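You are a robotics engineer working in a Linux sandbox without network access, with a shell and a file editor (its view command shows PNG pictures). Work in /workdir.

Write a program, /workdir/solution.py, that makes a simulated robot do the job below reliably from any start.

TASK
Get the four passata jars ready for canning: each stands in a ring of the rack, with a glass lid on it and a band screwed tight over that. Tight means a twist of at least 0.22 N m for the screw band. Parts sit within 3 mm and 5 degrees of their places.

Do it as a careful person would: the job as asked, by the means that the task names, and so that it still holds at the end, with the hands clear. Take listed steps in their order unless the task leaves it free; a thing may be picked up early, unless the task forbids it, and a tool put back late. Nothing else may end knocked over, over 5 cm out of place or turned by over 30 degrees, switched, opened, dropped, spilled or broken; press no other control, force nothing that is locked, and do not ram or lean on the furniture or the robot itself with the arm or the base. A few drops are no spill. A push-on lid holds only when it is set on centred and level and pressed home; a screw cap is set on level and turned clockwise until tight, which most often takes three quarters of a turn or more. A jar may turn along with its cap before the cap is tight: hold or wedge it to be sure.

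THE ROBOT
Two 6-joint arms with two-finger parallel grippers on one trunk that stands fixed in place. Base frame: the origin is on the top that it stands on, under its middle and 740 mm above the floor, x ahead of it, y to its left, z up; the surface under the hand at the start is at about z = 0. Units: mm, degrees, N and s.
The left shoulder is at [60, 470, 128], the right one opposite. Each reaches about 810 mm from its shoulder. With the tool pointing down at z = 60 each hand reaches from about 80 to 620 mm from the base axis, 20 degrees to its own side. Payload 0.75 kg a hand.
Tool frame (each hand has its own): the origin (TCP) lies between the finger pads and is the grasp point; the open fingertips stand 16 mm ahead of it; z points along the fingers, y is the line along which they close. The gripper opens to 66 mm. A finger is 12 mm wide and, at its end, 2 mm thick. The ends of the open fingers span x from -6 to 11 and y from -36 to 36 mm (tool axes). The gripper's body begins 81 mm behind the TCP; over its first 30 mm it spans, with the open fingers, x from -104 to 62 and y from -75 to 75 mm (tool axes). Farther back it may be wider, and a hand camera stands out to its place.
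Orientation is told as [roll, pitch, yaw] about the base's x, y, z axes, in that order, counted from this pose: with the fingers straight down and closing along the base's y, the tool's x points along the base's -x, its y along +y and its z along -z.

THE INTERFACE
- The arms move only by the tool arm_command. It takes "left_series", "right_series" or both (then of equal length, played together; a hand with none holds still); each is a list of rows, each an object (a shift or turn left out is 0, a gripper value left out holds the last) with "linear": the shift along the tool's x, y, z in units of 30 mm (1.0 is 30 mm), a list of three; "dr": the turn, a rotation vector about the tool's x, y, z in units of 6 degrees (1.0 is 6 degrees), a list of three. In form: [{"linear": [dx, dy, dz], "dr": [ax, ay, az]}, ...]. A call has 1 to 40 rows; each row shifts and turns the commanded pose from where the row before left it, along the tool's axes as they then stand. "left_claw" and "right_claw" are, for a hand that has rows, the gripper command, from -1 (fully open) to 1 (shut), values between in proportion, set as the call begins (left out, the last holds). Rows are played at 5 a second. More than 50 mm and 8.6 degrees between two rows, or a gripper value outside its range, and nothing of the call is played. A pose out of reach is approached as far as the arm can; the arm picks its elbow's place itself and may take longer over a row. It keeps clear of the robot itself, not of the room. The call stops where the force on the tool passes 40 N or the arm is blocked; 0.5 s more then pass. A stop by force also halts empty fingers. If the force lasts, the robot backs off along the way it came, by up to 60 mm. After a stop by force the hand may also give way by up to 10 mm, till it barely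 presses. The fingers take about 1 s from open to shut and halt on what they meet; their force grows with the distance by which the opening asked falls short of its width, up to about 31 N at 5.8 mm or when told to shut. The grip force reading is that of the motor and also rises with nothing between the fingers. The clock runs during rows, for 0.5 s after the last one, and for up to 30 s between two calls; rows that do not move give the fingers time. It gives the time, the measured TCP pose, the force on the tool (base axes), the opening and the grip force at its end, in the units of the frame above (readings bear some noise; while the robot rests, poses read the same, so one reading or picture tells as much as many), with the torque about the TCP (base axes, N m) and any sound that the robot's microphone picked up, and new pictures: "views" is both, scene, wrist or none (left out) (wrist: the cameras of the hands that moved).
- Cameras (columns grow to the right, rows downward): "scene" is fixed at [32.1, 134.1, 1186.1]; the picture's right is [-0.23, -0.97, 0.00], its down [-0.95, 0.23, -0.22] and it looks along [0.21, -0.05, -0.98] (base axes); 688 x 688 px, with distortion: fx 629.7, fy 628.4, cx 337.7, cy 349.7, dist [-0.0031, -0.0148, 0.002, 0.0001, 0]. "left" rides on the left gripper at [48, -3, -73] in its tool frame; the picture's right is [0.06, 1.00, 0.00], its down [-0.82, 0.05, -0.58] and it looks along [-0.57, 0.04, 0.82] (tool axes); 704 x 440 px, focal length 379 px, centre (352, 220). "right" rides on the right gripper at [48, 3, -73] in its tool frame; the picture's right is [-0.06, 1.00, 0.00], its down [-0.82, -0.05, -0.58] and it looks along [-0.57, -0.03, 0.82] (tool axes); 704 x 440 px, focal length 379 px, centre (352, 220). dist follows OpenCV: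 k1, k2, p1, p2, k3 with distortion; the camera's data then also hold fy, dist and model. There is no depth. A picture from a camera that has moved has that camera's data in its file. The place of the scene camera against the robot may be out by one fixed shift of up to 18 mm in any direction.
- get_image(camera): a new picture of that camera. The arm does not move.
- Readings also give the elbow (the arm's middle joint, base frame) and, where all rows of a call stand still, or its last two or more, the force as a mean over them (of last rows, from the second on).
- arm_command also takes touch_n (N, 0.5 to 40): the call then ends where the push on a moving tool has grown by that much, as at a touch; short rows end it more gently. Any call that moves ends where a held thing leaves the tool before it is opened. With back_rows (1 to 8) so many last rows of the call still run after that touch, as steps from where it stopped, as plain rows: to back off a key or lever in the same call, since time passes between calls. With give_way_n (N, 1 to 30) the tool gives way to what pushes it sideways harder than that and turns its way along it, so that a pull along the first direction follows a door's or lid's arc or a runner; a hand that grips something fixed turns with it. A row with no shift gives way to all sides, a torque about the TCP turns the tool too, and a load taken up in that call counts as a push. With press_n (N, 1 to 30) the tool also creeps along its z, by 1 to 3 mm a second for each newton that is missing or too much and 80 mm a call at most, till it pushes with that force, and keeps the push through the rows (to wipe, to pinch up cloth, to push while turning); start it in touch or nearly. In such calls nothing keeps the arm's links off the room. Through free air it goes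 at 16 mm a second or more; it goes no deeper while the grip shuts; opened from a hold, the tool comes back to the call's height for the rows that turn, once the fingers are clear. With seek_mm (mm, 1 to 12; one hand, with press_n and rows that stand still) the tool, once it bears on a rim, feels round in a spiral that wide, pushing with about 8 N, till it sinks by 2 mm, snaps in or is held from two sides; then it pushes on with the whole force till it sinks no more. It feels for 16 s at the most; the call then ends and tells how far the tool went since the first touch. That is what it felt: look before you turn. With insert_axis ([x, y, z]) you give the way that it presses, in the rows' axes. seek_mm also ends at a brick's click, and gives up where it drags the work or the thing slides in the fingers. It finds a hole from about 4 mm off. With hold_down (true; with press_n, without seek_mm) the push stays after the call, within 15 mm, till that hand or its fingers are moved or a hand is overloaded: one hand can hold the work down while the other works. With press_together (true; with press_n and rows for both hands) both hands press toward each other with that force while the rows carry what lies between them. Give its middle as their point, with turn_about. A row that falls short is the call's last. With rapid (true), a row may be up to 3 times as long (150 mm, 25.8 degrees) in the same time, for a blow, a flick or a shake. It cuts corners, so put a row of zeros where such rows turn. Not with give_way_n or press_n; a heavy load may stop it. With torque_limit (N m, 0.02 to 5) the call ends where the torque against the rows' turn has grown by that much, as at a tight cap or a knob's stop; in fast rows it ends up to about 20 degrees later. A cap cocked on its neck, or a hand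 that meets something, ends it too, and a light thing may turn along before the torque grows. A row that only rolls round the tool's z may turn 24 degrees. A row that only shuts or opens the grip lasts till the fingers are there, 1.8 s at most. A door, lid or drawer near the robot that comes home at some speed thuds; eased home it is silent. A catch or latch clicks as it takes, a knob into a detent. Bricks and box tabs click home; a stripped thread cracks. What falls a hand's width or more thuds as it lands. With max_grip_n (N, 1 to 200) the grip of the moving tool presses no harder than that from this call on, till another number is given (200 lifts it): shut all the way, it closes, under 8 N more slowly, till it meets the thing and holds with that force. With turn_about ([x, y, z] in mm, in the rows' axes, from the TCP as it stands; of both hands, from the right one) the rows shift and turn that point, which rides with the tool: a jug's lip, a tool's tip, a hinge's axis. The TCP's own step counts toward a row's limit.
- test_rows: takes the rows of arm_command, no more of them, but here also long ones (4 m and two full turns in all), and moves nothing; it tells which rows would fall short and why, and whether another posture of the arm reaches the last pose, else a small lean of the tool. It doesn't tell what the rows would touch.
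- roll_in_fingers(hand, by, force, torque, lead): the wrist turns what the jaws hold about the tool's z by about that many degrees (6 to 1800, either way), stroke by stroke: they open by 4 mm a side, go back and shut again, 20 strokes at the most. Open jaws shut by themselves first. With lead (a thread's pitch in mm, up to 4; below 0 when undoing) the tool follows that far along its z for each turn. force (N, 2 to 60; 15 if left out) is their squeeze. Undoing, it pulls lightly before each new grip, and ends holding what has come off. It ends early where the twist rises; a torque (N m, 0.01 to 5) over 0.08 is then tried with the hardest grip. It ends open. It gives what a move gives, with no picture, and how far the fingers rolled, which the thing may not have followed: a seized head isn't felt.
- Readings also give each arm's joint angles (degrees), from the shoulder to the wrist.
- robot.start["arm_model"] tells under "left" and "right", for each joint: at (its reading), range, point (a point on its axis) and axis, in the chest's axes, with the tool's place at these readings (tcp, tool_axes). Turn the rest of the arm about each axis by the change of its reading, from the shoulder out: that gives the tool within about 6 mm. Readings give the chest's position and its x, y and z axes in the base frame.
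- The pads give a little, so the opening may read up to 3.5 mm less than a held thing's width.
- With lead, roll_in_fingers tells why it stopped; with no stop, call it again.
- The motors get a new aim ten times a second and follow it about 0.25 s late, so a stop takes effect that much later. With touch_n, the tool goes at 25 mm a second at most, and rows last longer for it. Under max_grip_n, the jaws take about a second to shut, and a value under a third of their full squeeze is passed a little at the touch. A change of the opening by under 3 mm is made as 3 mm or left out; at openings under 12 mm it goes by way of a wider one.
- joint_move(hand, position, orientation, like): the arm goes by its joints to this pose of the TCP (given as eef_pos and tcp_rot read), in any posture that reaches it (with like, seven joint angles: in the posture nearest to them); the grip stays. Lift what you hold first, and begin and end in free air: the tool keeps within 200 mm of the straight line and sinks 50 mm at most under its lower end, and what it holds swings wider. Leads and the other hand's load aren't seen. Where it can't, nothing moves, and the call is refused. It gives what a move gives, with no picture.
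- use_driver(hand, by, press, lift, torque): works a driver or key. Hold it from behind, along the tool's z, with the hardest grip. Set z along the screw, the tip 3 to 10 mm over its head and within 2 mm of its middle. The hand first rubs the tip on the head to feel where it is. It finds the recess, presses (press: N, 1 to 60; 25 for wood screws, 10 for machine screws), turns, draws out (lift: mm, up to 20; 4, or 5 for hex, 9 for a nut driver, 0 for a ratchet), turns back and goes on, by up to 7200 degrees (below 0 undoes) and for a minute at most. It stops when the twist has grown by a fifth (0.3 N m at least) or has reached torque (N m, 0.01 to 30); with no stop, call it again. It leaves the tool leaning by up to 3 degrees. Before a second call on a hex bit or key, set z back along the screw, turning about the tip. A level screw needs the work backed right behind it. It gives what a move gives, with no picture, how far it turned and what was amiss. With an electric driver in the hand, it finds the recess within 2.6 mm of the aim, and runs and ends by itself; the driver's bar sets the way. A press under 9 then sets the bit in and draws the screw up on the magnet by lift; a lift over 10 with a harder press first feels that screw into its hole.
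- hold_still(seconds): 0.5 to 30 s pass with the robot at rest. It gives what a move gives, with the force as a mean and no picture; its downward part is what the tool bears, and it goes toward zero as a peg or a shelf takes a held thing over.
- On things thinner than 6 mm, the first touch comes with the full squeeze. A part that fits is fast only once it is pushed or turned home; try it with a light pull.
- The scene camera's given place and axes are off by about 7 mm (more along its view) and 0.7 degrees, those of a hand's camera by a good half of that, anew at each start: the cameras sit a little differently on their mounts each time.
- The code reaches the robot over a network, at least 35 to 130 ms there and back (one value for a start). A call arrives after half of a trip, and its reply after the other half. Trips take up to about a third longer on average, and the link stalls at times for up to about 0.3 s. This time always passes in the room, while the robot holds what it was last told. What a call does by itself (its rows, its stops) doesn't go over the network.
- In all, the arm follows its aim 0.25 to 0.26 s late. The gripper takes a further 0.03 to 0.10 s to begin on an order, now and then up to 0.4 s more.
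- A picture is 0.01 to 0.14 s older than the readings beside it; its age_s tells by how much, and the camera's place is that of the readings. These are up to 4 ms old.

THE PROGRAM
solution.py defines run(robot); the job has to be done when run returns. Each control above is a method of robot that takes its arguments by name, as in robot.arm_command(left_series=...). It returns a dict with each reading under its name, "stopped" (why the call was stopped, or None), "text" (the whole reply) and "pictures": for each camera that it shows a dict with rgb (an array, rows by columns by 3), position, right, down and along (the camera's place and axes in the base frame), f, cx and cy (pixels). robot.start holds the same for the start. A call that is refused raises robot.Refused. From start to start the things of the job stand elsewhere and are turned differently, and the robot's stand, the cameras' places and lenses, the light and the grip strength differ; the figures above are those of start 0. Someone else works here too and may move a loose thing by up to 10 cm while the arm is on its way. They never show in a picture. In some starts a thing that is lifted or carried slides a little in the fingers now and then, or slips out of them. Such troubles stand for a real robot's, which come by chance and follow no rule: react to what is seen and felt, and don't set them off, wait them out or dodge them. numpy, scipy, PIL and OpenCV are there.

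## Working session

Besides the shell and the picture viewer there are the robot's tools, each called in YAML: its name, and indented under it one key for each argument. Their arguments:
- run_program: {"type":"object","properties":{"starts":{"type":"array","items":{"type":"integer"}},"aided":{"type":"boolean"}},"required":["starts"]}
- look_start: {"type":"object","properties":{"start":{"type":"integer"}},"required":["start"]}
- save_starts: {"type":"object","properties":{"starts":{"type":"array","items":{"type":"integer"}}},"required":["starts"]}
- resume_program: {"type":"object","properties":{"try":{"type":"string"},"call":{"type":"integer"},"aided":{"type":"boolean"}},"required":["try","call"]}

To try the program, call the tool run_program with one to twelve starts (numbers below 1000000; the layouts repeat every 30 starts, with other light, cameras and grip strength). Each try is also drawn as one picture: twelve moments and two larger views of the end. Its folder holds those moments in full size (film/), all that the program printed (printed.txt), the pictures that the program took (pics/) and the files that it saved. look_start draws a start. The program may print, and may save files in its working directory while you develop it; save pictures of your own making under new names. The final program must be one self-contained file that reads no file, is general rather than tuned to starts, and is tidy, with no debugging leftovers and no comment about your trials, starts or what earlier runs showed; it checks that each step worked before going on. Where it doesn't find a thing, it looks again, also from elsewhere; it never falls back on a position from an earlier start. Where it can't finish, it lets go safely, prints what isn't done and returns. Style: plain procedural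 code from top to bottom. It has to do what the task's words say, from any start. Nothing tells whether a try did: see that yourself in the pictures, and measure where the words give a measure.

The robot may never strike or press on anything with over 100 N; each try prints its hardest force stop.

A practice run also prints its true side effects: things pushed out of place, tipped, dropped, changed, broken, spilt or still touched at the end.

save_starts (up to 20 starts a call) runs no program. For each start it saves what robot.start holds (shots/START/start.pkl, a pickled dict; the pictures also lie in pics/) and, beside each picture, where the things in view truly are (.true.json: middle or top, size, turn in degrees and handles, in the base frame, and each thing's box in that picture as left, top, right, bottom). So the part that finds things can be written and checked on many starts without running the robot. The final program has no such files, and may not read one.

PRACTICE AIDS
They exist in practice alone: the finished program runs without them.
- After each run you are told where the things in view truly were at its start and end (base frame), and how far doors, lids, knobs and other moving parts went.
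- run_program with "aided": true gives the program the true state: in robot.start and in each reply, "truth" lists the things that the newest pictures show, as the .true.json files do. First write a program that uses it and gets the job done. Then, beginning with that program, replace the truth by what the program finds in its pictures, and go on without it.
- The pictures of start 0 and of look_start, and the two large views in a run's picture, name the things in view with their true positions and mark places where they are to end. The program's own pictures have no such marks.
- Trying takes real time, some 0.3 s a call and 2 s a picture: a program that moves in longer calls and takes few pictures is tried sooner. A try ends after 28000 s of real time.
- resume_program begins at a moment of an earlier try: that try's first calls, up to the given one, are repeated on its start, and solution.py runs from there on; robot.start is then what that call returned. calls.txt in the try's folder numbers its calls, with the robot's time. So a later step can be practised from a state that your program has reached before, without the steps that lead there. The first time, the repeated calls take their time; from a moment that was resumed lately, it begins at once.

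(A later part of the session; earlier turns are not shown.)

```bash
cd /workdir; cat src/p3_view.py src/p4_parts.py
```

```text
# ---------------------------------------------------------------- pictures

def picture_axes(picture):
    return Rotation.from_matrix(np.column_stack([picture[k] for k in ('right', 'down', 'along')])).as_matrix()


def new_view(picture, position, axes):
    return SimpleNamespace(rgb=np.asarray(picture['rgb'], np.float32), position=position, axes=axes,
                           focal=picture['f'], centre=np.array([picture['cx'], picture['cy']]) - 0.5)


def hand_view(arm):
    return new_view(arm.robot.get_image(camera=arm.name)['pictures'][arm.name], *camera_pose(arm))


def project(view, points):
    """Pixels of points in the base frame."""
    local = (points - view.position) @ view.axes
    return np.clip(local[..., :2] / np.maximum(local[..., 2:], 1e-3), -1.3, 1.3) * view.focal + view.centre


def sample(image, pixels, outside=0.0):
    """Values of an image at a two-dimensional array of pixels."""
    return cv2.remap(image, pixels.astype(np.float32), None, cv2.INTER_LINEAR, borderValue=[outside] * 4)


def plane_grid(low, high, z, step):
    x, y = np.meshgrid(np.arange(low[0], high[0], step), np.arange(low[1], high[1], step), indexing='ij')
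    return np.stack([x, y, np.full(x.shape, float(z))], axis=-1)


def circle(radius, count):
    a = np.linspace(0, 2 * np.pi, count, endpoint=False)
    return radius * np.column_stack([np.cos(a), np.sin(a), np.zeros(count)])


def ring_mean(image, inner, outer, step):
    """Mean of a top view over a ring round each of its points."""
    n = int(outer / step) + 1
    r = np.hypot(*np.mgrid[-n:n + 1, -n:n + 1]) * step
    kernel = (np.clip((outer - r) / step + 0.5, 0, 1) * np.clip((r - inner) / step + 0.5 + (inner == 0), 0, 1))
    return cv2.filter2D(image, -1, (kernel / kernel.sum()).astype(np.float32), borderType=cv2.BORDER_CONSTANT)


def peaks(score, least, apart):
    """Indices of the local maxima of a score, the best first."""
    tops = np.argwhere((score >= cv2.dilate(score, np.ones((2 * apart + 1,) * 2))) & (score > least))
    return tops[np.argsort(-score[tuple(tops.T)])]


# ---------------------------------------------------------------- the rack

RACK_RADIUS = 102.0
PLATE_TOP = 6.0
HOLE_PITCH = 18.0
RING_PLACES = 46.0 * np.array([[1, 1, 0], [1, -1, 0], [-1, 1, 0], [-1, -1, 0]])


def plate_likeness(view):
    """Near 1 on bright steel, near 0 on the blue table and on the dark robot."""
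    red, blue = view.rgb[..., 0], view.rgb[..., 2]
    return np.clip((red - 0.6 * blue) / (0.25 * np.percentile(blue, 75)) - 0.5, 0, 1).astype(np.float32)


def rack_candidates(view):
    """Rough places of bright discs of the rack's size, the likeliest first."""
    grid = plane_grid((-100, -450), (650, 450), PLATE_TOP, 4)
    plate = sample(plate_likeness(view), project(view, grid))
    score = ring_mean(plate, 0, 95, 4) - 1.5 * ring_mean(plate, 110, 130, 4)
    return [grid[tuple(i)] * [1, 1, 0] for i in peaks(score * (grid[..., 0] < 480), 0.1, 15)[:3]]


def hole_centres(view, near):
    """Centres of dark dots with bright steel all round them, on the plane of the rack's plate."""
    grid = plane_grid(near[:2] - 170, near[:2] + 170, PLATE_TOP, 0.7)
    top = sample(np.ascontiguousarray(view.rgb[..., 0]), project(view, grid))
    rim = np.zeros((21, 21), np.uint8)
    cv2.circle(rim, (10, 10), 10, 1)
    smooth = cv2.GaussianBlur(top, (0, 0), 2.0)
    steel = cv2.erode(smooth, rim)
    contrast = (steel - smooth) / (steel + 30)
    centres = []
    for i, j in peaks(contrast, 0.25, 10):
        window = np.s_[max(i - 9, 0):i + 10, max(j - 9, 0):j + 10]
        weight = np.clip(0.85 * steel[i, j] - top[window], 0, 0.4 * steel[i, j])
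        weight *= length(grid[window] - grid[i, j]) < 6.3
        if weight.any():
            centres.append(np.tensordot(weight, grid[window], 2) / weight.sum())
    return np.reshape(centres, (-1, 3))


def grow_lattice(dots, seed, yaw):
    """Numbers the dots by row and column, spreading out from one of them. Returns the numbers and which fit."""
    steps = dots - dots[seed]
    turned = steps @ about_z(yaw)[:2, :2]
    close = (length(steps) > 0.7 * HOLE_PITCH) & (length(steps) < 1.25 * HOLE_PITCH)
    if close.sum() < 3:
        return turned, np.zeros(len(dots), bool)
    skew = np.angle(np.exp(4j * np.arctan2(turned[close, 1], turned[close, 0])).sum()) / 4
    index = turned @ about_z(skew)[:2, :2] / length(steps[close]).mean()
    for reach in (1.6, 2.4, 3.3, 4.5, 6, 12, 12):
        fits = (length(index - np.round(index)) < 0.27) & (length(index) < reach)
        if fits.sum() < 10:
            terms = np.column_stack([steps, np.ones(len(dots))])
            index = terms @ np.linalg.lstsq(terms[fits], np.round(index[fits]), rcond=None)[0]
        else:
            mapping = cv2.findHomography(steps[fits], np.round(index[fits]), cv2.LMEDS)[0]
            if mapping is None:
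                break
            index = cv2.perspectiveTransform(steps[None], mapping)[0]
    return np.round(index), (length(index - np.round(index)) < 0.08) & (length(index) < 11)


def see_rack(view, near, yaw):
    """The rack's middle and axes in the camera's frame, from its grid of holes; None where they don't show."""
    dots = hole_centres(view, near)
    if len(dots) < 12:
        return None
    seeds = np.argsort(-(length(dots[:, None] - dots) < 2.3 * HOLE_PITCH).sum(axis=1))[:6]
    index, fits = max((grow_lattice(dots[:, :2], seed, yaw) for seed in seeds), key=lambda found: found[1].sum())
    index, pixels = index[fits], project(view, dots[fits])
    if len(np.unique(index, axis=0)) < 12 or np.ptp(index, axis=0).min() < 3:
        return None
    mapping = cv2.findHomography(index, pixels)[0]
    plate, outline = plate_likeness(view), circle(1 / HOLE_PITCH, 90)[None, :, :2]
    choices = []
    for middle in plane_grid(index.max(axis=0) - 5.5, index.min(axis=0) + 6, 0, 1).reshape(-1, 3)[:, :2]:
        inside, outside = (sample(plate, cv2.perspectiveTransform(middle + outline * r, mapping), np.nan)
                           for r in (RACK_RADIUS - 5, RACK_RADIUS + 5))
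        choices.append((np.nansum(inside - outside) - 5 * np.sum(length(index - middle) > 5), *middle))
    if not choices or max(choices)[0] < 8:
        return None
    holes = np.column_stack([(index - max(choices)[1:]) * HOLE_PITCH, np.full(len(index), PLATE_TOP)])
    rays = (pixels - view.centre) / view.focal
    turn, shift = turn_vector(view.axes.T @ about_z(yaw)), view.axes.T @ (near - view.position)
    for _ in range(4):
        _, turn, shift = cv2.solvePnP(holes, rays, np.eye(3), None, turn.copy(), shift.copy(), True)
        miss = length(cv2.projectPoints(holes, turn, shift, np.eye(3), None)[0][:, 0] - rays) * view.focal
        good = miss < max(0.25, 2.2 * np.median(miss))
        holes, rays = holes[good], rays[good]
    if len(holes) < 10 or np.median(miss) > 0.5:
        return None
    return SimpleNamespace(middle=shift.ravel(), axes=turn_matrix(turn.ravel()), holes=len(holes), miss=np.median(miss))


# ---------------------------------------------------------------- the parts

# Each edge is an arc round the part's axis: radius, depth under its top, bearings from the camera's side
# in degrees, the colour that changes there, and whether that colour rises (1) or falls (-1) outwards.
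SIZES = {
    'jar': SimpleNamespace(height=95.0,
                           edges=[(20.2, -0.2, (0, 55), 'red', -1), (20.2, 13.7, (105, 180), 'red', -1)]),
    'lid': SimpleNamespace(height=16.0,
                           edges=[(23.55, 9.6, (0, 48), 'red', -1), (22.9, 4.3, (85, 180), 'pale', -1)]),
    'band': SimpleNamespace(height=21.0,
                            edges=[(18.7, -0.4, (0, 75), 'warm', 1), (25.55, 0.2, (115, 180), 'warm', -1)]),
}
PART_RADIUS = 28.0

# The height of a jar's top with the lid on, with the band laid on, and with the band screwed down.
LID_ON, BAND_ON, BAND_DOWN = 104.0, 109.0, 103.0


def colours(view):
    """Maps of the colours that tell the parts from the blue table."""
    r, g, b = np.moveaxis(view.rgb, -1, 0)
    return {'red': (r - g) / (r + g + 20), 'gold': 2 * (np.minimum(r, g) - b) / (r + g + 20),
            'blue': (b - r) / (b + r + 20), 'pale': g / 255, 'warm': (r - b) / 255}


def step_up(image, low, high):
    return np.clip((image - low) / (high - low), 0, 1).astype(np.float32)


def table_likeness(colour):
    """Near 1 where the picture shows the blue table, judged against the table's own hue in it."""
    bluish = colour['blue'][(colour['blue'] > 0.06) & (colour['pale'] > 0.35)]
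    hue = np.median(bluish) if bluish.size > 5000 else 0.2
    return step_up(colour['blue'], 0.4 * hue, 0.6 * hue)


def part_evidence(view, low, high, floor, step):
    """For each kind, a top view of how much the picture speaks for (up to 1) or against one standing there."""
    colour = colours(view)
    table = table_likeness(colour)
    light = np.median(colour['pale'][table > 0.9]) if table.mean() > 0.02 else 0.6
    red, gold = step_up(colour['red'], 0.15, 0.35), step_up(colour['gold'], 0.15, 0.35)
    pale = step_up(colour['pale'] / light, 1.0, 1.15) * (1 - table) * (1 - step_up(colour['gold'], 0.08, 0.16))
    pixels = {z: project(view, plane_grid(low, high, floor + z, step)) for z in (13, 21, 45, 80)}

    def mean(image, z, inner, outer):
        return ring_mean(sample(image, pixels[z]), inner, outer, step)

    def verdict(likeness, around, bare):
        return step_up(likeness, 0.55, 1) * step_up(around, 0.15, 0.4) - step_up(bare, 0.4, 0.8)

    jar = 0.6 * mean(red, 80, 0, 20) + 0.2 * mean(red, 45, 0, 22) + 0.2 * mean(red, 13, 0, 22) \
        - 0.3 * mean(red, 80, 26, 34)
    lid = mean(pale, 13, 0, 22) - mean(pale, 13, 27, 35)
    band = mean(gold, 21, 19, 25) - 0.5 * mean(gold, 21, 0, 16) - 0.5 * mean(gold, 21, 28, 33)
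    return {'jar': verdict(jar + 0.15, mean(table, 80, 32, 50), mean(table, 80, 0, 18)),
            'lid': verdict(lid, mean(table, 13, 28, 40), mean(table, 13, 0, 18)),
            'band': verdict(band + 0.15, mean(table, 21, 30, 45), mean(table, 21, 20, 25))}


def spot_parts(views, low, high, floor=0.0, step=3.0):
    """The parts that these pictures show at a floor's height between two corners, the surest first."""
    evidence = [part_evidence(view, low, high, floor, step) for view in views]
    found = []
    for kind, size in SIZES.items():
        score = sum(e[kind] for e in evidence)
        for index in peaks(score, 0.25, int(30 / step)):
            found.append(SimpleNamespace(kind=kind, place=at_height(low + index * step, floor + size.height),
                                         score=score[tuple(index)], stage='open' if kind == 'jar' else 'loose',
                                         lifted=False, ring=None))
    parts = []
    for part in sorted(found, key=lambda p: -p.score):
        if all(length(part.place[:2] - other.place[:2]) > 35 for other in parts):
            parts.append(part)
    return parts


def edge_points(view, colour, kind, top, axis, width):
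    """Rays through the strongest edges near the arcs of a part, with the radius and depth of each one's arc."""
    toward = np.cross(axis, np.cross(view.position - top, axis))
    toward /= length(toward)
    offsets = np.arange(-width - 1, width + 1, 0.1)
    found = []
    for radius, depth, (first, last), name, sense in SIZES[kind].edges:
        a = np.arange(first + 2, last, 4) * DEG
        a = np.r_[a, -a][:, None]
        outward = np.cos(a) * toward + np.sin(a) * np.cross(axis, toward)
        points = top - depth * axis + outward[:, None] * (radius + offsets[:, None])
        profile = cv2.GaussianBlur(sample(colour[name], project(view, points), np.nan), (15, 1), 3)
        rise = np.nan_to_num(sense * (profile[:, 8:] - profile[:, :-8]))[:, 6:-6]
        strong = (rise > 0.45 * rise.max(axis=1, keepdims=True)) & (rise >= cv2.dilate(rise, np.ones((1, 9))))
        for row, best in enumerate(strong.argmax(axis=1) if kind == 'jar' else rise.argmax(axis=1)):
            found.append((*(points[row, best + 10] - view.position), radius, depth, rise[row, best] > 0.04))
    return np.array(found)


def fit_part(view, kind, top, axis=UP, height_spread=2.0, tilt_spread=0.001):
    """The middle of a part's top and its axis, fitted to its edges, and the share of the edges that agree."""
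    colour = colours(view)
    across = np.linalg.svd(axis[None])[2][1:]

    def pose(values):
        tilted = axis + values[3:] @ across
        return top + values[:3], tilted / length(tilted)

    def misses(values, edges):
        middle, up = pose(values)
        rays, radii, depths = edges[:, :3], edges[:, 3], edges[:, 4]
        along = ((middle - view.position) @ up - depths) / (rays @ up)
        off = length(view.position + rays * along[:, None] - (middle - depths[:, None] * up)) - radii
        return np.r_[off, values[:3] @ axis / height_spread, values[3:] / tilt_spread]

    values = np.zeros(5)
    for width in (5.0, 3.0, 1.5, 1.0):
        edges = edge_points(view, colour, kind, *pose(values), width)
        clear = edges[edges[:, 5] > 0]
        if len(clear) < 12:
            return SimpleNamespace(top=top, axis=axis, share=0.0)
        values = least_squares(misses, values, args=(clear,), loss='cauchy', f_scale=0.25 * width,
                               x_scale=[1, 1, 1, 0.03, 0.03], max_nfev=15).x
    middle, up = pose(values)
    return SimpleNamespace(top=middle, axis=up, share=np.sum(abs(misses(values, clear)[:-3]) < 0.35) / len(edges))
```

```bash
cd /workdir; cat src/p5_space.py src/p6_survey.py
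```

```text
# ---------------------------------------------------------------- keeping clear

def hand_outline(opening):
    """Points on the hull of a hand in its tool frame: fingers, slide, camera, motor and wrist."""
    g = opening / 2
    corners = [((-4, 8), (g + 3,), (16,)), ((-11, 11), (g + 11,), (0,)), ((-18, 18), (g + 20,), (-20,)),
               ((-27, 27), (g + 28,), (-45,)), ((-22, 22), (40, 78), (-75, -102)), ((61,), (10,), (-75, -95)),
               ((-116, -80), (24,), (-97, -138)), ((-42, 25), (25,), (-100, -145)), ((-30, 30), (30,), (-190, -230))]
    return np.array([(x, side * y, z) for xs, ys, zs in corners for x in xs for y in ys for z in zs
                     for side in (-1, 1)], float)


def hand_points(arm, P, R):
    """The hull of the hand, and of what it holds, at a pose."""
    points = hand_outline(arm.opening)
    if arm.held is not None:
        rim = circle(PART_RADIUS, 8) @ levelled(FINGERS_DOWN, arm.held.axis)
        points = np.vstack([points, arm.held.top - arm.held.height * arm.held.axis + rim])
    return P + points @ R.T


def clearance(points, columns):
    """Least distance of points from upright cylinders, given as rows of x, y, radius and height."""
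    aside = length(points[:, None, :2] - columns[:, :2]) - columns[:, 2]
    above = points[:, 2:] - columns[:, 3]
    return (np.hypot(np.maximum(aside, 0), np.maximum(above, 0)) + np.minimum(np.maximum(aside, above), 0)).min()


def slope_columns(foot_points):
    """Cylinders that cover the leaflet, which leans back from its foot."""
    return [(x + back, y, 22, min(2.3 * back + 20, 270)) for x, y in foot_points for back in (22, 50, 80, 115, 155)]


def obstacles(table, but=None):
    """What the hands keep off: the robot's mast and bases, the leaflet, the pot, the rack and the parts."""
    columns = [(0, 0, 54, 45), (0, 0, 36, 110), (-25, 0, 32, 250), (-70, 0, 45, 900)]
    for y in (-470, 470):
        columns += [(60, y, 104, 12), (60, y, 68, 170)]
    if not table.surveyed:
        return np.array(columns + [(0, 0, 2000, 150)] + slope_columns((440, y) for y in range(-280, 420, 40)))
    columns += table.backdrop
    columns += [(*part.place[:2], PART_RADIUS, part.place[2]) for part in table.parts
                if part is not but and not part.lifted]
    columns += [(*table.rack[:2], RACK_RADIUS + 5, 63)]
    return np.array(columns, float)


def path_clearance(arm, path, columns):
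    return min(clearance(hand_points(arm, *tool_pose(arm, q)), columns) for q in path)


def raised(arm, q, z):
    """The same pose of the tool at least this high, drawn in towards the shoulder as far as the reach asks."""
    P, R = tool_pose(arm, q)
    if P[2] >= z:
        return q
    for draw in np.arange(0, 0.5, 0.03):
        high = joints_for(arm, at_height(P + draw * (arm.shoulder - P), z), R)
        if high is not None:
            return high
    return q


def levelled(R, axis):
    """The nearest turn of the tool in which an axis that rides with it is upright."""
    return Rotation.align_vectors([UP], [R @ axis])[0].as_matrix() @ R


def kept_level(arm, q):
    """Joint positions near q in which what the hand holds stays upright."""
    P, R = tool_pose(arm, q)
    level = None if arm.held is None else joints_for(arm, P, levelled(R, arm.held.axis))
    return q if level is None or abs(level - q).max() > 1 else level


def travel(arm, goal, columns):
    """Goes to joint positions above the height of a jar, by the lowest way that keeps clear."""
    enough = min(22.0, path_clearance(arm, [arm.q, goal], columns) - 2)
    P, R = tool_pose(arm)
    lowest = BAND_ON + 18 + P[2] - hand_points(arm, P, R)[:, 2].min()
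    near = length(tool_pose(arm, goal)[0] - P) < 30
    ways = []
    for z in [0] * int(near) + list(np.arange(lowest, 400, 35)):
        corners = [arm.q, raised(arm, arm.q, z), raised(arm, goal, z), goal]
        legs = [joint_path(arm, a, b, 45 if arm.held is None else 30) for a, b in zip(corners, corners[1:]) if a is not b]
        path = [kept_level(arm, q) for leg in legs for q in leg][:-1] + [goal]
        ways.append((path_clearance(arm, path, columns), path))
        if ways[-1][0] >= enough:
            break
    move(arm, max(ways, key=lambda way: way[0])[1])


def pose_beside(arm, bearing, reach, z, roll=0.0, lean=0.0):
    """Joint positions with the tool at a bearing from the shoulder; bearings count towards the other arm."""
    P = at_height(arm.shoulder + about_z(arm.sign * bearing)[:, 0] * reach, z)
    return joints_for(arm, P, hand_axes(arm, P, arm.sign * roll, lean))


def resting_pose(arm):
    return pose_beside(arm, -15 * DEG, 230, 280)


def park(arm, table):
    if abs(arm.q - resting_pose(arm)).max() > 5 * DEG:
        travel(arm, resting_pose(arm), obstacles(table))


def poses_facing(arm, table, target):
    """Joint positions from which the hand's camera looks at a point, all round it and in all turns."""
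    columns = obstacles(table)
    sight = np.array([-np.sin(22 * DEG), 0, np.cos(22 * DEG)])
    poses = []
    for bearing in np.arange(0, 360, 30) * DEG:
        for slant, distance in ((8, 290), (24, 310), (38, 350), (48, 420)):
            ray = about_z(bearing) @ about_y(slant * DEG) @ -UP
            level = Rotation.align_vectors([ray], [FINGERS_DOWN @ sight])[0].as_matrix() @ FINGERS_DOWN
            for spin in np.arange(0, 360, 40) * DEG:
                R = turn_matrix(ray * spin) @ level
                P = target - ray * distance - R @ arm.lens
                q = joints_for(arm, P, R)
                if q is not None and abs(q[3]) < 45 * DEG and q[4] > 20 * DEG and q[2] > 35 * DEG \
                        and clearance(hand_points(arm, P, R), columns) > 25:
                    poses.append(q)
    return poses


def joint_distance(a, b):
    return length((a - b) * [3, 2, 2, 2, 2, 0.6])


def views_of(arm, table, target, count):
    """Yields pictures of a point: the first from near the present pose, the others from as far apart as can be."""
    poses, visited = poses_facing(arm, table, target), []
    while poses and len(visited) < count:
        novelty = [min(joint_distance(q, v) for v in visited) if visited else -joint_distance(q, arm.q) for q in poses]
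        visited.append(poses.pop(int(np.argmax(novelty))))
        travel(arm, visited[-1], obstacles(table))
        yield hand_view(arm)


# ---------------------------------------------------------------- calibration

def sighting_miss(arm, q, seen, rack, yaw):
    """How far a sighting of the rack differs from what the arm's model gives, in units of its accuracy."""
    position, axes = camera_pose(arm, q)
    turn = turn_vector(axes @ seen.axes @ about_z(-yaw))
    return np.r_[(position + axes @ seen.middle - rack) / 0.3, np.r_[turn[:2], wrapped(turn[2], np.pi / 2)] / (0.08 * DEG)]


def fit_arms(arms, table, sightings):
    """Fits the errors of both arms and the place of the rack to the sightings. Returns each one's miss."""
    def misses(values):
        for arm, error in zip(arms, values[3:].reshape(len(arms), -1)):
            arm.error = error * ERROR_SPREAD
        table.rack, table.yaw = at_height(values, 0), values[2] * DEG
        return np.concatenate([sighting_miss(*s, table.rack, table.yaw) for s in sightings] + [values[3:]])

    start = np.concatenate([table.rack[:2], [table.yaw / DEG]] + [arm.error / ERROR_SPREAD for arm in arms])
    fit = least_squares(misses, start, max_nfev=12)
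    return length(misses(fit.x)[:6 * len(sightings)].reshape(-1, 6))


def find_rack(arms, table):
    """Looks over the table until the rack's holes are seen."""
    for bearing in (55, 35, 75):
        for arm in arms:
            travel(arm, pose_beside(arm, bearing * DEG, 330, 280), obstacles(table))
            view = hand_view(arm)
            for near in rack_candidates(view):
                seen = see_rack(view, near, 0.0)
                if seen is not None:
                    axes = view.axes @ seen.axes
                    table.rack = at_height(view.position + view.axes @ seen.middle, 0)
                    table.yaw = np.arctan2(axes[1, 0], axes[0, 0])
                    return arm
            park(arm, table)
    raise Trouble('the rack was not found')


def sight_rack(arm, table):
    """Seven sightings of the rack from differing poses."""
    sightings = []
    for view in views_of(arm, table, table.rack, 11):
        seen = see_rack(view, table.rack, table.yaw)
        if seen is not None:
            sightings.append((arm, arm.q, seen))
        if len(sightings) == 7:
            break
    park(arm, table)
    return sightings


def calibrate(arms, table):
    """Finds how each arm and its camera differ from their readings, and where the rack stands."""
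    for _ in range(3):
        first = find_rack(arms, table)
        sightings = [s for arm in sorted(arms, key=lambda a: a is not first) for s in sight_rack(arm, table)]
        while all(sum(s[0] is arm for s in sightings) >= 5 for arm in arms):
            misses = fit_arms(arms, table, sightings)
            if misses.max() < 6:
                return
            del sightings[int(np.argmax(misses))]
        for arm in arms:
            arm.error = np.zeros(len(ERROR_SPREAD))
    raise Trouble('the arms could not be calibrated on the rack')


# ---------------------------------------------------------------- the survey

TABLE_LOW, TABLE_HIGH = np.array([-120.0, -750]), np.array([700.0, 750])


def sweep(arm, table, shift):
    """Pictures of all the table that the arm reaches, from two arcs round its shoulder."""
    outer = [pose_beside(arm, (b + shift) * DEG, 400, 400, 150 * DEG, -25 * DEG) for b in range(96, -31, -21)]
    inner = [pose_beside(arm, (b + shift) * DEG, 200, 330) for b in range(-95, 102, 28)]
    views = []
    for q in inner + outer:
        if q is not None and path_clearance(arm, [q], obstacles(table)) > 20:
            travel(arm, q, obstacles(table))
            views.append(hand_view(arm))
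    park(arm, table)
    return views


def covered_share(views, grid):
    """For points on a level plane, how far the pictures agree that something bright lies there."""
    bright, bare = np.zeros((2, *grid.shape[:2]))
    for view in views:
        pixels, steep = project(view, grid), length((grid - view.position)[..., :2]) < 1.3 * view.position[2]
        bright += steep * sample(plate_likeness(view), pixels)
        bare += steep * sample(table_likeness(colours(view)), pixels)
    return bright / (bright + 3 * bare + 0.3)


def find_backdrop(views, table):
    """Cylinders that cover the leaflet behind the rack."""
    grid = plane_grid((380, -430), (660, 430), 0, 4)
    paper = (covered_share(views, grid) > 0.6) & (length(grid - table.rack) > RACK_RADIUS + 12)
    paper = cv2.morphologyEx(paper.astype(np.uint8), cv2.MORPH_OPEN, np.ones((13, 15), np.uint8))
    return slope_columns(grid[paper[:, j].argmax(), j, :2] for j in range(0, grid.shape[1], 5) if paper[:, j].any())


def survey(arms, table):
    """Finds the jars, lids and bands and what stands in the way."""
    views = []
    for shift in (0, 10, -7):
        for arm in arms:
            views += sweep(arm, table, shift)
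        table.backdrop = find_backdrop(views, table)
        taken = np.array(table.backdrop + [(*table.rack[:2], RACK_RADIUS, 60)])
        found = [part for part in spot_parts(views, TABLE_LOW, TABLE_HIGH) if clearance(part.place[None], taken) > 5]
        table.parts = [part for kind in SIZES for part in [p for p in found if p.kind == kind][:4]]
        if len(table.parts) == 12 and min(part.score for part in table.parts) > 0.6:
            break
    table.surveyed = True
```

```bash
cd /workdir; cat src/p7_carry.py
```

```text
# ---------------------------------------------------------------- finding a part again

def floor_of(part):
    """The height at which the topmost piece of a part stands."""
    return part.place[2] - SIZES[part.kind].height


def measure(view, part):
    """Corrects the place of a part from a close picture. Returns its fit, or None where it isn't there."""
    spotted = spot_parts([view], part.place[:2] - 60, part.place[:2] + 60, floor_of(part), 2.0)
    guesses = [s.place for s in spotted if s.kind == part.kind and length(s.place - part.place) < 25]
    for guess in guesses[:1] + [part.place]:
        fit = fit_part(view, part.kind, guess, UP, 6.0, 2 * DEG)
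        if fit.share > 0.5 and abs(fit.top[2] - part.place[2]) < 9:
            part.place = fit.top
            return fit
    return None


def unclaimed(table, part, found):
    """Of the parts found, the surest one of this part's kind that is not another known part, or None."""
    others = np.array(table.backdrop + [(*p.place[:2], 35, 200) for p in table.parts if p is not part])
    return next((f for f in found if f.kind == part.kind and f.score > 0.6 and clearance(f.place[None], others) > 0), None)


def find_again(arms, table, part):
    """Looks for a part that is not where it was: round that place from several sides, then all over the table."""
    for arm in arms:
        park(arm, table)
    nearest = min(arms, key=lambda arm: length(arm.shoulder - part.place))
    views, found = [], None
    for view in views_of(nearest, table, at_height(part.place, part.place[2] / 2 + 30), 5):
        views.append(view)
        found = unclaimed(table, part, spot_parts(views, part.place[:2] - 200, part.place[:2] + 200, floor_of(part)))
        if found is not None and len(views) > 1:
            break
    park(nearest, table)
    if found is None:
        views += [view for arm in arms for view in sweep(arm, table, 5)]
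        found = unclaimed(table, part, spot_parts(views, TABLE_LOW, TABLE_HIGH, floor_of(part)))
    if found is None:
        table.parts = [p for p in table.parts if p is not part]
    else:
        part.place = found.place


# ---------------------------------------------------------------- planning grips

LEANS = np.array([0, 8, -8, 16, -16, 24, -24, 32]) * DEG

# Where the fingers take a part: its width there, how far under its top, and how far ahead of the TCP.
HOLDS = {'jar': SimpleNamespace(width=46.0, under=8.0, ahead=5.0),
         'body': SimpleNamespace(width=55.0, under=46.0, ahead=5.0),
         'lid': SimpleNamespace(width=44.0, under=7.0, ahead=10.0),
         'band': SimpleNamespace(width=52.0, under=10.0, ahead=8.0)}


def hold_for(part):
    """How a part is carried: a jar whose lid or band is still loose goes by its body."""
    return HOLDS['body' if part.stage in ('lidded', 'banded') else part.kind]


def grip_point(hold, top, R):
    """Where the TCP stands when the hand, turned so, has a part with this top between its fingers."""
    return top - hold.under * UP - R @ [1, 0, hold.ahead + 8 * abs(R[2, 0])]


def look_point(top, R):
    """Where the TCP stands for a close look at a part."""
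    return top + R @ [6, 0, -50]


def side_points(top, R):
    """Where the TCP stands for a look, past what it holds, at the place where that is to go."""
    return [top + R @ [8, side, -68] for side in (85, -85)]


def reaches(arm, P, R):
    """Whether a pose is in reach with some way to spare."""
    q = joints_for(arm, P, R)
    return q is not None and 29 * DEG < q[2] < 162 * DEG and q[4] > 15 * DEG and abs(q[5]) < 160 * DEG


def stance(arm, hold, top, lean, columns, rise, placing=False):
    """The best turn of the hand for having a part at a place, and how much room it leaves; None if there is none."""
    options = []
    for roll in np.arange(-150, 151, 15) * DEG:
        R = hand_axes(arm, top, roll, lean)
        P = grip_point(hold, top, R)
        looks = side_points(top, R) if placing else [look_point(top, R)]
        if reaches(arm, P, R) and reaches(arm, P + rise * UP, R) and any(reaches(arm, p, R) for p in looks):
            room = clearance(np.vstack([p + hand_outline(66) @ R.T for p in (P, P + rise * UP)]), columns)
            options.append(SimpleNamespace(axes=R, room=room, merit=min(room, 22) - abs(roll)))
    return max(options, key=lambda option: option.merit, default=None)


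def plan_carry(arms, table, part, top, rise, onto=None):
    """The arm, and the turns of its hand at both ends, that bring a part's top to a place; None if none does."""
    plans = []
    for lean in LEANS:
        for arm in arms:
            if all(plan.merit < 22 - 25 * abs(lean) for plan in plans):
                take = stance(arm, hold_for(part), part.place, lean, obstacles(table, part), 25)
                put = take and stance(arm, hold_for(part), top, lean, obstacles(table, onto or part), rise, True)
                if put and min(take.room, put.room) > 4:
                    plans.append(SimpleNamespace(arm=arm, part=part, top=top, take=take.axes, put=put.axes,
                                                 merit=min(take.merit, put.merit) - 25 * abs(lean)))
    return max(plans, key=lambda plan: plan.merit, default=None)


def free_spots(table, part):
    """Places on the table where a part could stand, and the room round each."""
    spots = plane_grid((40, -440), (470, 440), 0, 15).reshape(-1, 3)
    columns = np.vstack([obstacles(table, part)] + table.taken)
    room = (length(spots[:, None, :2] - columns[:, :2]) - columns[:, 2]).min(axis=1) - PART_RADIUS
    return spots[room > 12], room[room > 12]


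# ---------------------------------------------------------------- taking and putting down

def go_to(arm, table, P, R):
    goal = joints_for(arm, P, R)
    if goal is None:
        raise Trouble('the %s arm cannot reach %s' % (arm.name, np.round(P)))
    travel(arm, goal, obstacles(table))


def look_at(arm, part):
    """Measures a part from where the hand is."""
    fit = measure(hand_view(arm), part)
    if fit is None:
        raise Trouble('a %s is not where it was' % part.kind, part)
    return fit


def approach(arms, arm, table, part, R):
    """Brings a hand over a part, with the other hand out of the way, and measures the part."""
    park(arms[arm is arms[0]], table)
    go_to(arm, table, look_point(part.place, R), R)
    return look_at(arm, part)


def grip(arm, part, hold, R):
    """Closes the fingers on the part under the hand, after a last look, and makes sure that they have it."""
    settle(arm, part.place - 20 * R[:, 2], R, 1.5, 10)
    look_at(arm, part)
    settle(arm, grip_point(hold, part.place, R), R, 1.2, 8)
    set_fingers(arm, 0)
    if abs(arm.gap - hold.width) > 3.5:
        let_go(arm)
        raise Trouble('the fingers missed a %s' % part.kind, part)
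    P, R = tool_pose(arm)
    arm.held = SimpleNamespace(part=part, width=arm.gap, top=R.T @ (part.place - P) * [1, 0, 1], axis=R.T @ UP,
                               height=SIZES[part.kind].height if part.stage == 'loose' else part.place[2])


def lift(arm, by):
    arm.held.part.lifted = True
    arm.load = 0.0 if arm.held.part.stage == 'loose' else 3.0
    move(arm, line_path(arm, tool_pose(arm)[0] + by * UP, speed=10))


def let_go(arm):
    """Takes the push off, opens the fingers and draws the hand back clear of the part."""
    P, R = tool_pose(arm)
    back = 30
    if arm.held is not None:
        arm.held.part.place, arm.held.part.lifted = P + R @ arm.held.top, False
        back = max(back, 26 - arm.held.top[2])
    arm.held, arm.load = None, 0.0
    move(arm, [arm.q])
    set_fingers(arm, 66)
    move(arm, line_path(arm, P - back * R[:, 2], R, 12))


def take(arms, table, plan):
    approach(arms, plan.arm, table, plan.part, plan.take)
    grip(plan.arm, plan.part, hold_for(plan.part), plan.take)
    lift(plan.arm, 25)


def check_hold(arm, view):
    """Measures how the held part lies in the fingers, since it may have slid."""
    held, (P, R) = arm.held, tool_pose(arm)
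    if arm.gap < held.width - 8:
        raise Trouble('a %s slipped out of the fingers' % held.part.kind)
    fits = (fit_part(view, held.part.kind, P + R @ held.top - slide * UP, R @ held.axis, 5.0, 4 * DEG)
            for slide in (0, 5, 10))
    fit = next((fit for fit in fits if fit.share > 0.55), None)
    if fit is not None:
        tilt = R.T @ fit.axis * [1, 0, 1]
        held.top, held.axis = R.T @ (fit.top - P), tilt / length(tilt)


def held_pose(arm, top, R):
    """The pose of the tool, turned about as R, that has the held part upright with its top at a place."""
    R = levelled(R, arm.held.axis)
    return top - R @ arm.held.top, R


def look_past(arm, table, top, R):
    """Yields pictures of the place where the held part is to go, from either side of it."""
    R = levelled(R, arm.held.axis)
    for point in sorted(side_points(top, R), key=lambda p: length(p - tool_pose(arm)[0])):
        if joints_for(arm, point, R) is not None and clearance(hand_points(arm, point, R), obstacles(table)) > 5:
            go_to(arm, table, point, R)
            view = hand_view(arm)
            check_hold(arm, view)
            yield view


def lower(arm, top, R, rise):
    """Lowers the held part from a height until it bears on something. Returns how far over the place it stands."""
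    move(arm, line_path(arm, *held_pose(arm, top + (rise + 40) * UP, R)))
    move(arm, line_path(arm, *held_pose(arm, top + rise * UP, R)))
    check_hold(arm, hand_view(arm))
    P, R = held_pose(arm, top, R)
    settle(arm, P + rise * UP, R, 0.6, 10)
    for height in np.linspace(rise, -6, int(rise / 14) + 2)[1:]:
        move(arm, line_path(arm, P + height * UP, R, 4))
        if tool_pose(arm)[0][2] > P[2] + height + 4:
            break
    return tool_pose(arm)[0][2] - P[2]


def put_on_table(arm, table, spot, R):
    """Stands the held part on the table, where the spot is seen to be bare."""
    top = at_height(spot, arm.held.height)
    for view in look_past(arm, table, top, R):
        if any(p.score > 0.6 and length(p.place[:2] - spot[:2]) < 54 for p in spot_parts([view], spot[:2] - 90, spot[:2] + 90)):
            table.taken.append((*spot[:2], 60, 0))
            raise Trouble('something stands on the spot')
        break
    if lower(arm, top, R, 24) > 8:
        table.taken.append((*spot[:2], 60, 0))
        raise Trouble('something lies on the spot')
    let_go(arm)
```

```bash
cd /workdir; cat src/p8_job.py; cat /tmp/tail.py; cat dev/harness.py
```

```text
# ---------------------------------------------------------------- the job

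STROKE = 280 * DEG
TIGHT_TWIST = 0.42


def turning_axes(arm, top):
    """The hand upright, wound back for a whole clockwise stroke."""
    return hand_axes(arm, top, -STROKE / 2)


def screwing_arm(arms, table, jar, spot):
    """The arm that can screw a band down on a jar at this spot, or None."""
    arm, top = min(arms, key=lambda arm: length(arm.shoulder - spot)), at_height(spot, BAND_DOWN)
    turns = [hand_axes(arm, top, roll) for roll in np.linspace(-STROKE / 2, STROKE / 2, 15)]
    swept = np.vstack([top + hand_outline(66) @ R.T for R in turns])
    fits = all(reaches(arm, top + z * UP, turns[0]) for z in (0, 65)) and clearance(swept, obstacles(table, jar)) > 14
    return arm if fits else None


def plan_meeting(arms, table, jar, spot):
    """Where a jar from this spot can hang in one hand while the other takes its body from the side, or None."""
    upper = min(arms, key=lambda arm: length(arm.shoulder - spot))
    holder, columns = arms[upper is arms[0]], obstacles(table, jar)
    for height in range(45, 190, 20):
        for draw in (0, 0.1, 0.2):
            top = at_height(spot + draw * (upper.shoulder - spot), BAND_DOWN + height)
            if not reaches(upper, top, turning_axes(upper, top)) \
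                    or clearance(at_height(top, height) + circle(PART_RADIUS, 8), columns) < 18:
                continue
            for swing in np.array([0, 12, -12, 24, -24]) * DEG:
                R = hand_axes(holder, top, swing, 95 * DEG)
                path = [joints_for(holder, top + R @ [0, 0, -back] - 61 * UP, R) for back in (150, 100, 50, 0)]
                if all(q is not None and q[4] < -25 * DEG and q[2] > 35 * DEG for q in path) \
                        and path_clearance(holder, path, columns) > 22:
                    return SimpleNamespace(upper=upper, holder=holder, top=top, axes=R, waiting=path[0])
    return None


def loose_plan(arms, table, jar, spot, kind):
    """The best plan for bringing a loose lid or band onto a jar at this spot, or None."""
    top = at_height(spot, LID_ON if kind == 'lid' else BAND_ON)
    loose = [part for part in table.parts if part.kind == kind and part.stage == 'loose']
    plans = (plan_carry(arms, table, part, top, 70, jar) for part in sorted(loose, key=lambda p: length(p.place - top)))
    return next((plan for plan in plans if plan), None)


def workable(arms, table, jar, spot):
    """Whether all that is left to do to a jar can be done with it standing at this spot."""
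    wanted = {'open': ('lid', 'band'), 'placed': ('lid', 'band'), 'lidded': ('band',)}.get(jar.stage, ())
    return screwing_arm(arms, table, jar, spot) and plan_meeting(arms, table, jar, spot) \
        and all(loose_plan(arms, table, jar, spot, kind) for kind in wanted)


def bring_to_station(arms, table, jar):
    """Carries a jar to a free spot between the arms."""
    spots, room = free_spots(table, jar)
    reach = np.sort([length((spots - arm.shoulder)[:, :2]) for arm in arms], axis=0)
    cost = reach[1] + 2 * np.maximum(reach[0] - 490, 0) - 2 * np.minimum(room, 45)
    for spot in spots[np.argsort(cost)][:150]:
        plan = workable(arms, table, jar, spot) and plan_carry(arms, table, jar, at_height(spot, jar.place[2]), 65)
        if plan:
            take(arms, table, plan)
            put_on_table(plan.arm, table, spot, plan.put)
            jar.stage = 'placed' if jar.stage == 'open' else jar.stage
            return
    raise Trouble('there is no spot to work on a jar')


def put_on(arms, table, jar, kind):
    """Lays a lid or a band on a jar and checks how it sits."""
    plan = loose_plan(arms, table, jar, jar.place, kind)
    arm, height = plan.arm, plan.top[2]
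    take(arms, table, plan)
    for _ in range(3):
        if not any(measure(view, jar) for view in look_past(arm, table, at_height(jar.place, height), plan.put)):
            raise Trouble('a jar is not where it was', jar)
        top = jar.place + (height - (SIZES['jar'].height if kind == 'lid' else LID_ON)) * UP
        over = lower(arm, top, plan.put, 14 if kind == 'lid' else 22)
        if -3.5 < over < 5:
            break
        lift(arm, 45)
    else:
        raise Trouble('a %s does not go on its jar' % kind)
    let_go(arm)
    table.parts = [part for part in table.parts if part is not plan.part]
    jar.kind, jar.stage, jar.place = kind, 'lidded' if kind == 'lid' else 'banded', top
    fit = approach(arms, arm, table, jar, plan.put)
    if length(fit.top - top) > 4 or length(fit.axis[:2]) > 6 * DEG:
        raise Trouble('a %s sits askew' % kind)


def turned_path(arm, angle, sink=0.0):
    """Turns the tool clockwise about the upright axis of what it holds."""
    P, R = tool_pose(arm)
    top = P + R @ arm.held.top
    turns = [(about_z(-t * angle), t * sink) for t in np.linspace(0, 1, int(abs(angle) / (8 * DEG)) + 2)[1:]]
    path = [joints_for(arm, top + turn @ (P - top) - down * UP, turn @ R) for turn, down in turns]
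    if any(q is None for q in path):
        raise Trouble('the %s wrist cannot turn further' % arm.name)
    return path


def screw_down(arms, table, jar):
    """Turns the band in whole strokes until it has sunk onto the lid."""
    arm = screwing_arm(arms, table, jar, jar.place)
    for stroke in range(6):
        R = turning_axes(arm, jar.place)
        approach(arms, arm, table, jar, R)
        if stroke >= 3 and jar.place[2] < BAND_DOWN + 2.5:
            jar.stage = 'screwed'
            return
        grip(arm, jar, HOLDS['band'], R)
        arm.load = -8.0
        move(arm, [arm.q])
        move(arm, turned_path(arm, STROKE, 1.5))
        let_go(arm)
    raise Trouble('a band does not go down its thread')


def twist_tight(arm):
    """Turns on in small steps until the twist is high enough. Returns whether it got there."""
    goal, twist = arm.q.copy(), 0.0
    while goal[5] < 150 * DEG:
        goal[5] += (1.5 if twist > 0.16 else 4) * DEG
        move(arm, [goal])
        twist = arm.torque[2]
        if twist > TIGHT_TWIST:
            return True
    return False


def tighten(arms, table, jar):
    """One hand lifts the jar by its band, the other holds its body, and the band is twisted tight."""
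    meeting = plan_meeting(arms, table, jar, jar.place)
    upper, holder, R = meeting.upper, meeting.holder, turning_axes(meeting.upper, jar.place)
    approach(arms, upper, table, jar, R)
    spot = at_height(jar.place, BAND_DOWN)
    grip(upper, jar, HOLDS['band'], R)
    columns = np.vstack([obstacles(table), (*spot[:2], 120, 600)])
    raise_hand(holder)
    travel(holder, meeting.waiting, columns)
    lift(upper, meeting.top[2] - spot[2])
    settle(upper, *held_pose(upper, meeting.top, R), 1.5)
    check_hold(upper, hand_view(upper))
    P, hanging = tool_pose(upper)
    body = P + hanging @ (upper.held.top - 61 * upper.held.axis)
    settle(holder, body - 50 * meeting.axes[:, 2], meeting.axes, 1.5, 20)
    settle(holder, body - 4 * meeting.axes[:, 2], meeting.axes, 1.5, 10)
    set_fingers(holder, 0)
    tight = abs(holder.gap - HOLDS['body'].width) < 3.5 and twist_tight(upper)
    move(upper, [upper.q])
    set_fingers(holder, 66)
    move(holder, line_path(holder, *tool_pose(holder, meeting.waiting), 20))
    lower(upper, spot, tool_pose(upper)[1], 24)
    let_go(upper)
    travel(holder, raised_hand_pose(holder), columns)
    swing_to(holder, resting_pose(holder))
    if not tight:
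        raise Trouble('a band did not get tight')
    jar.stage = 'tight'


def raised_hand_pose(arm):
    return resting_pose(arm) * [1, 1, 1, 1, 0, 1] + [0, 0, 0, 0, -30 * DEG, 0]


def raise_hand(arm):
    swing_to(arm, raised_hand_pose(arm))


def ring_top(table, ring):
    return at_height(table.rack + about_z(table.yaw) @ RING_PLACES[ring], PLATE_TOP + BAND_DOWN)


def check_rack(arms, arm, table):
    """Looks at the rack again, since it may have been pushed. Returns the picture that showed it."""
    park(arms[arm is arms[0]], table)
    for view in views_of(arm, table, table.rack, 6):
        for near in [table.rack] + rack_candidates(view):
            seen = see_rack(view, near, table.yaw)
            if seen is not None:
                axes, rack = view.axes @ seen.axes, at_height(view.position + view.axes @ seen.middle, 0)
                turn = wrapped(np.arctan2(axes[1, 0], axes[0, 0]) - table.yaw, np.pi / 2)
                if length(rack - table.rack) + 65 * abs(turn) > 2:
                    table.rack, table.yaw = rack, table.yaw + turn
                return view
    return None


def stand_in_ring(arms, table, jar):
    """Carries a closed jar into the free ring that is hardest to reach."""
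    def reach(ring):
        return min(length(ring_top(table, ring) - arm.shoulder) for arm in arms)

    free = sorted(set(range(4)) - {part.ring for part in table.parts}, key=reach, reverse=True)
    plans = ((ring, plan_carry(arms, table, jar, ring_top(table, ring), 120)) for ring in free)
    ring, plan = next(((ring, plan) for ring, plan in plans if plan), (None, None))
    if plan is None:
        raise Trouble('no free ring can be reached')
    arm = plan.arm
    check_rack(arms, arm, table)
    take(arms, table, plan)
    top = ring_top(table, ring)
    go_to(arm, table, *held_pose(arm, top + 120 * UP, plan.put))
    for aside in [np.zeros(3), *circle(3, 5)]:
        if abs(lower(arm, top + aside, plan.put, 42)) < 4:
            break
    else:
        raise Trouble('a jar does not go into its ring')
    let_go(arm)
    approach(arms, arm, table, jar, plan.put)
    if length(jar.place - top) > 4:
        raise Trouble('a jar does not stand in its ring')
    jar.stage, jar.ring = 'racked', ring


def advance(arms, table, jar):
    """Does the next step for a jar."""
    if jar.stage == 'tight':
        stand_in_ring(arms, table, jar)
    elif jar.stage == 'open' or not workable(arms, table, jar, jar.place):
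        bring_to_station(arms, table, jar)
    elif jar.stage in ('placed', 'lidded'):
        put_on(arms, table, jar, 'lid' if jar.stage == 'placed' else 'band')
    elif jar.stage == 'banded':
        screw_down(arms, table, jar)
    else:
        tighten(arms, table, jar)
def wrapf(name,after=None):
    f=globals()[name]
    def g(*a,**k):
        r=f(*a,**k)
        if after: after(r,*a,**k)
        return r
    globals()[name]=g
def fm(x): return np.round(x,1).tolist()
def _m(r,v,p):
    note(kind=p.kind,place=p.place.copy())
    if r is None or sys._getframe(3).f_code.co_name!='grip': print('   measure',p.kind,p.stage,fm(p.place),r and (fm(r.axis[:2]/DEG),round(r.share,2)))
wrapf('measure',_m)
wrapf('lower',lambda r,a,*_:print('   lower over %.1f'%r,'held',fm(a.held.top),'%.1f'%(a.held.axis[0]/DEG),'off',fm((tool_pose(a)[0]-held_pose(a,_[0],_[1])[0])[:2]),'F',DEV.last[a.name+'_contact_force']))
wrapf('take',lambda r,arms,t,p:print('   take',p.arm.name,p.part.kind,'merit %.0f'%p.merit,'lean %.0f'%(-p.arm.held.axis[0]/DEG),'gap',p.arm.gap))
wrapf('turned_path',lambda r,a,*_:print('   stroke from z %.1f'%tool_pose(a)[0][2]))
_tt=twist_tight
def twist_tight(arm):
    n=len(LOG); r=_tt(arm); print('   twist',r,[(round(d[arm.name+'_joint angles'][6]),d[arm.name+'_ft_torque'][2]) for d in LOG[n:]][-9:],len(LOG)-n); return r
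@guarded
def run(robot):
    arms=[new_arm(robot,n) for n in('left','right')]
    table=SimpleNamespace(surveyed=False,parts=[],backdrop=[],taken=[],rack=None,yaw=0.)
    for a in arms: park(a,table)
    DEV.tag='cal'; calibrate(arms,table)
    DEV.tag='survey'; survey(arms,table)
    print('t',DEV.time,*['%s%.1f'%(p.kind[0],p.score) for p in table.parts],len(table.backdrop))
    jars=sorted([p for p in table.parts if p.kind=='jar'],key=lambda p:p.place[1])
    for jar in jars[:1]:
        while jar.stage!='racked':
            DEV.tag=jar.stage; advance(arms,table,jar)
            print('t',DEV.time,'call',DEV.n,jar.stage,fm(jar.place),tstr(truth_near(jar.place)))
    for a in arms: park(a,table)


# ================= dev harness
import pickle, time, traceback, sys
np.set_printoptions(precision=2,suppress=True,linewidth=170)
LOG=[]; ARMS=[]; DEV=SimpleNamespace(tag='',truth=[],time=0,last=None,n=0)
def note(**kw): LOG[-1].update(kw)
class Spy:
    def __init__(s,robot): s._r=robot; s.start=robot.start; s.Refused=robot.Refused; s._keep('start',{},robot.start)
    def _keep(s,name,kw,r):
        d={k:v for k,v in r.items() if k!='pictures'}
        d['pictures']={c:{a:(cv2.imencode('.png',b[...,::-1])[1] if a=='rgb' else b) for a,b in p.items()} for c,p in (r.get('pictures') or {}).items()}
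        f=sys._getframe(2); st=[]
        while f and len(st)<9: st.append(f.f_code.co_name); f=f.f_back
        d.update(call=name,n=DEV.n,kw={k:v for k,v in kw.items() if 'series' not in k},hand=kw.get('hand') or kw.get('camera') or ('left' if 'left_series' in kw else 'right'),tag=DEV.tag,stack=st,
                 arms={a.name:dict(q=a.q.copy(),error=a.error.copy(),lens=a.lens,lens_axes=a.lens_axes,bias=a.bias.copy(),load=a.load,held=a.held and a.held.part.kind,opening=a.opening) for a in ARMS})
        LOG.append(d); DEV.n+=1
        if r.get('truth'): DEV.truth=r['truth']
        if 'time' in r: DEV.time=r['time']
        if name!='get_image': DEV.last=r
        if r.get('stopped'): print('  STOP t',DEV.time,'call',DEV.n-1,st[:6],r['stopped'][:160])
        if 'out of reach' in r.get('text',''): print('  REACH t',DEV.time,'call',DEV.n-1,st[2:7],[l[-110:] for l in r['text'].split('\n') if 'out of reach' in l])
        snd=[l for l in r.get('text','').split('\n') if 'sound' in l.lower() or 'microphone' in l.lower()]
        if snd: print('  SOUND t',DEV.time,snd)
    def __getattr__(s,name):
        def call(**kw):
            r=getattr(s._r,name)(**kw); s._keep(name,kw,r); return r
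        return call
_new_arm=new_arm
def new_arm(robot,name):
    a=_new_arm(robot,name); ARMS.append(a); return a
_follow=follow
def follow(arm,path,**o):
    q0=arm.q.copy(); ok=_follow(arm,path,**o)
    prev=np.array([q0]+list(path)); d=np.diff(prev,axis=0); lead=np.zeros(6)
    for x in d: lead=np.where(abs(x)>1e-4,np.clip(x/5e-4,-1,1),lead)
    note(goal=path[-1],q=arm.q.copy(),lead=lead,dq=path[-1]-q0,tau=joint_loads(arm,path[-1])); return ok
def guarded(fn):
    def run(robot):
        try: fn(Spy(robot))
        except BaseException: traceback.print_exc(file=sys.stdout)
        finally: pickle.dump(LOG,open('log.pkl','wb'))
    return run
def truth_near(p,r=45,kinds=('jar','lid','band')):
    return [t for t in DEV.truth if any(k in t['name'] for k in kinds) and length(np.array(t['centre'][:2])-p[:2])<r]
def tstr(T): return ' | '.join('%s %s y%d t%d %s'%(t['name'].split()[-1],[int(v) for v in t['centre']],t['yaw'],t['tilt'],[int(v) for v in t['foot_top_z']]) for t in T)
```

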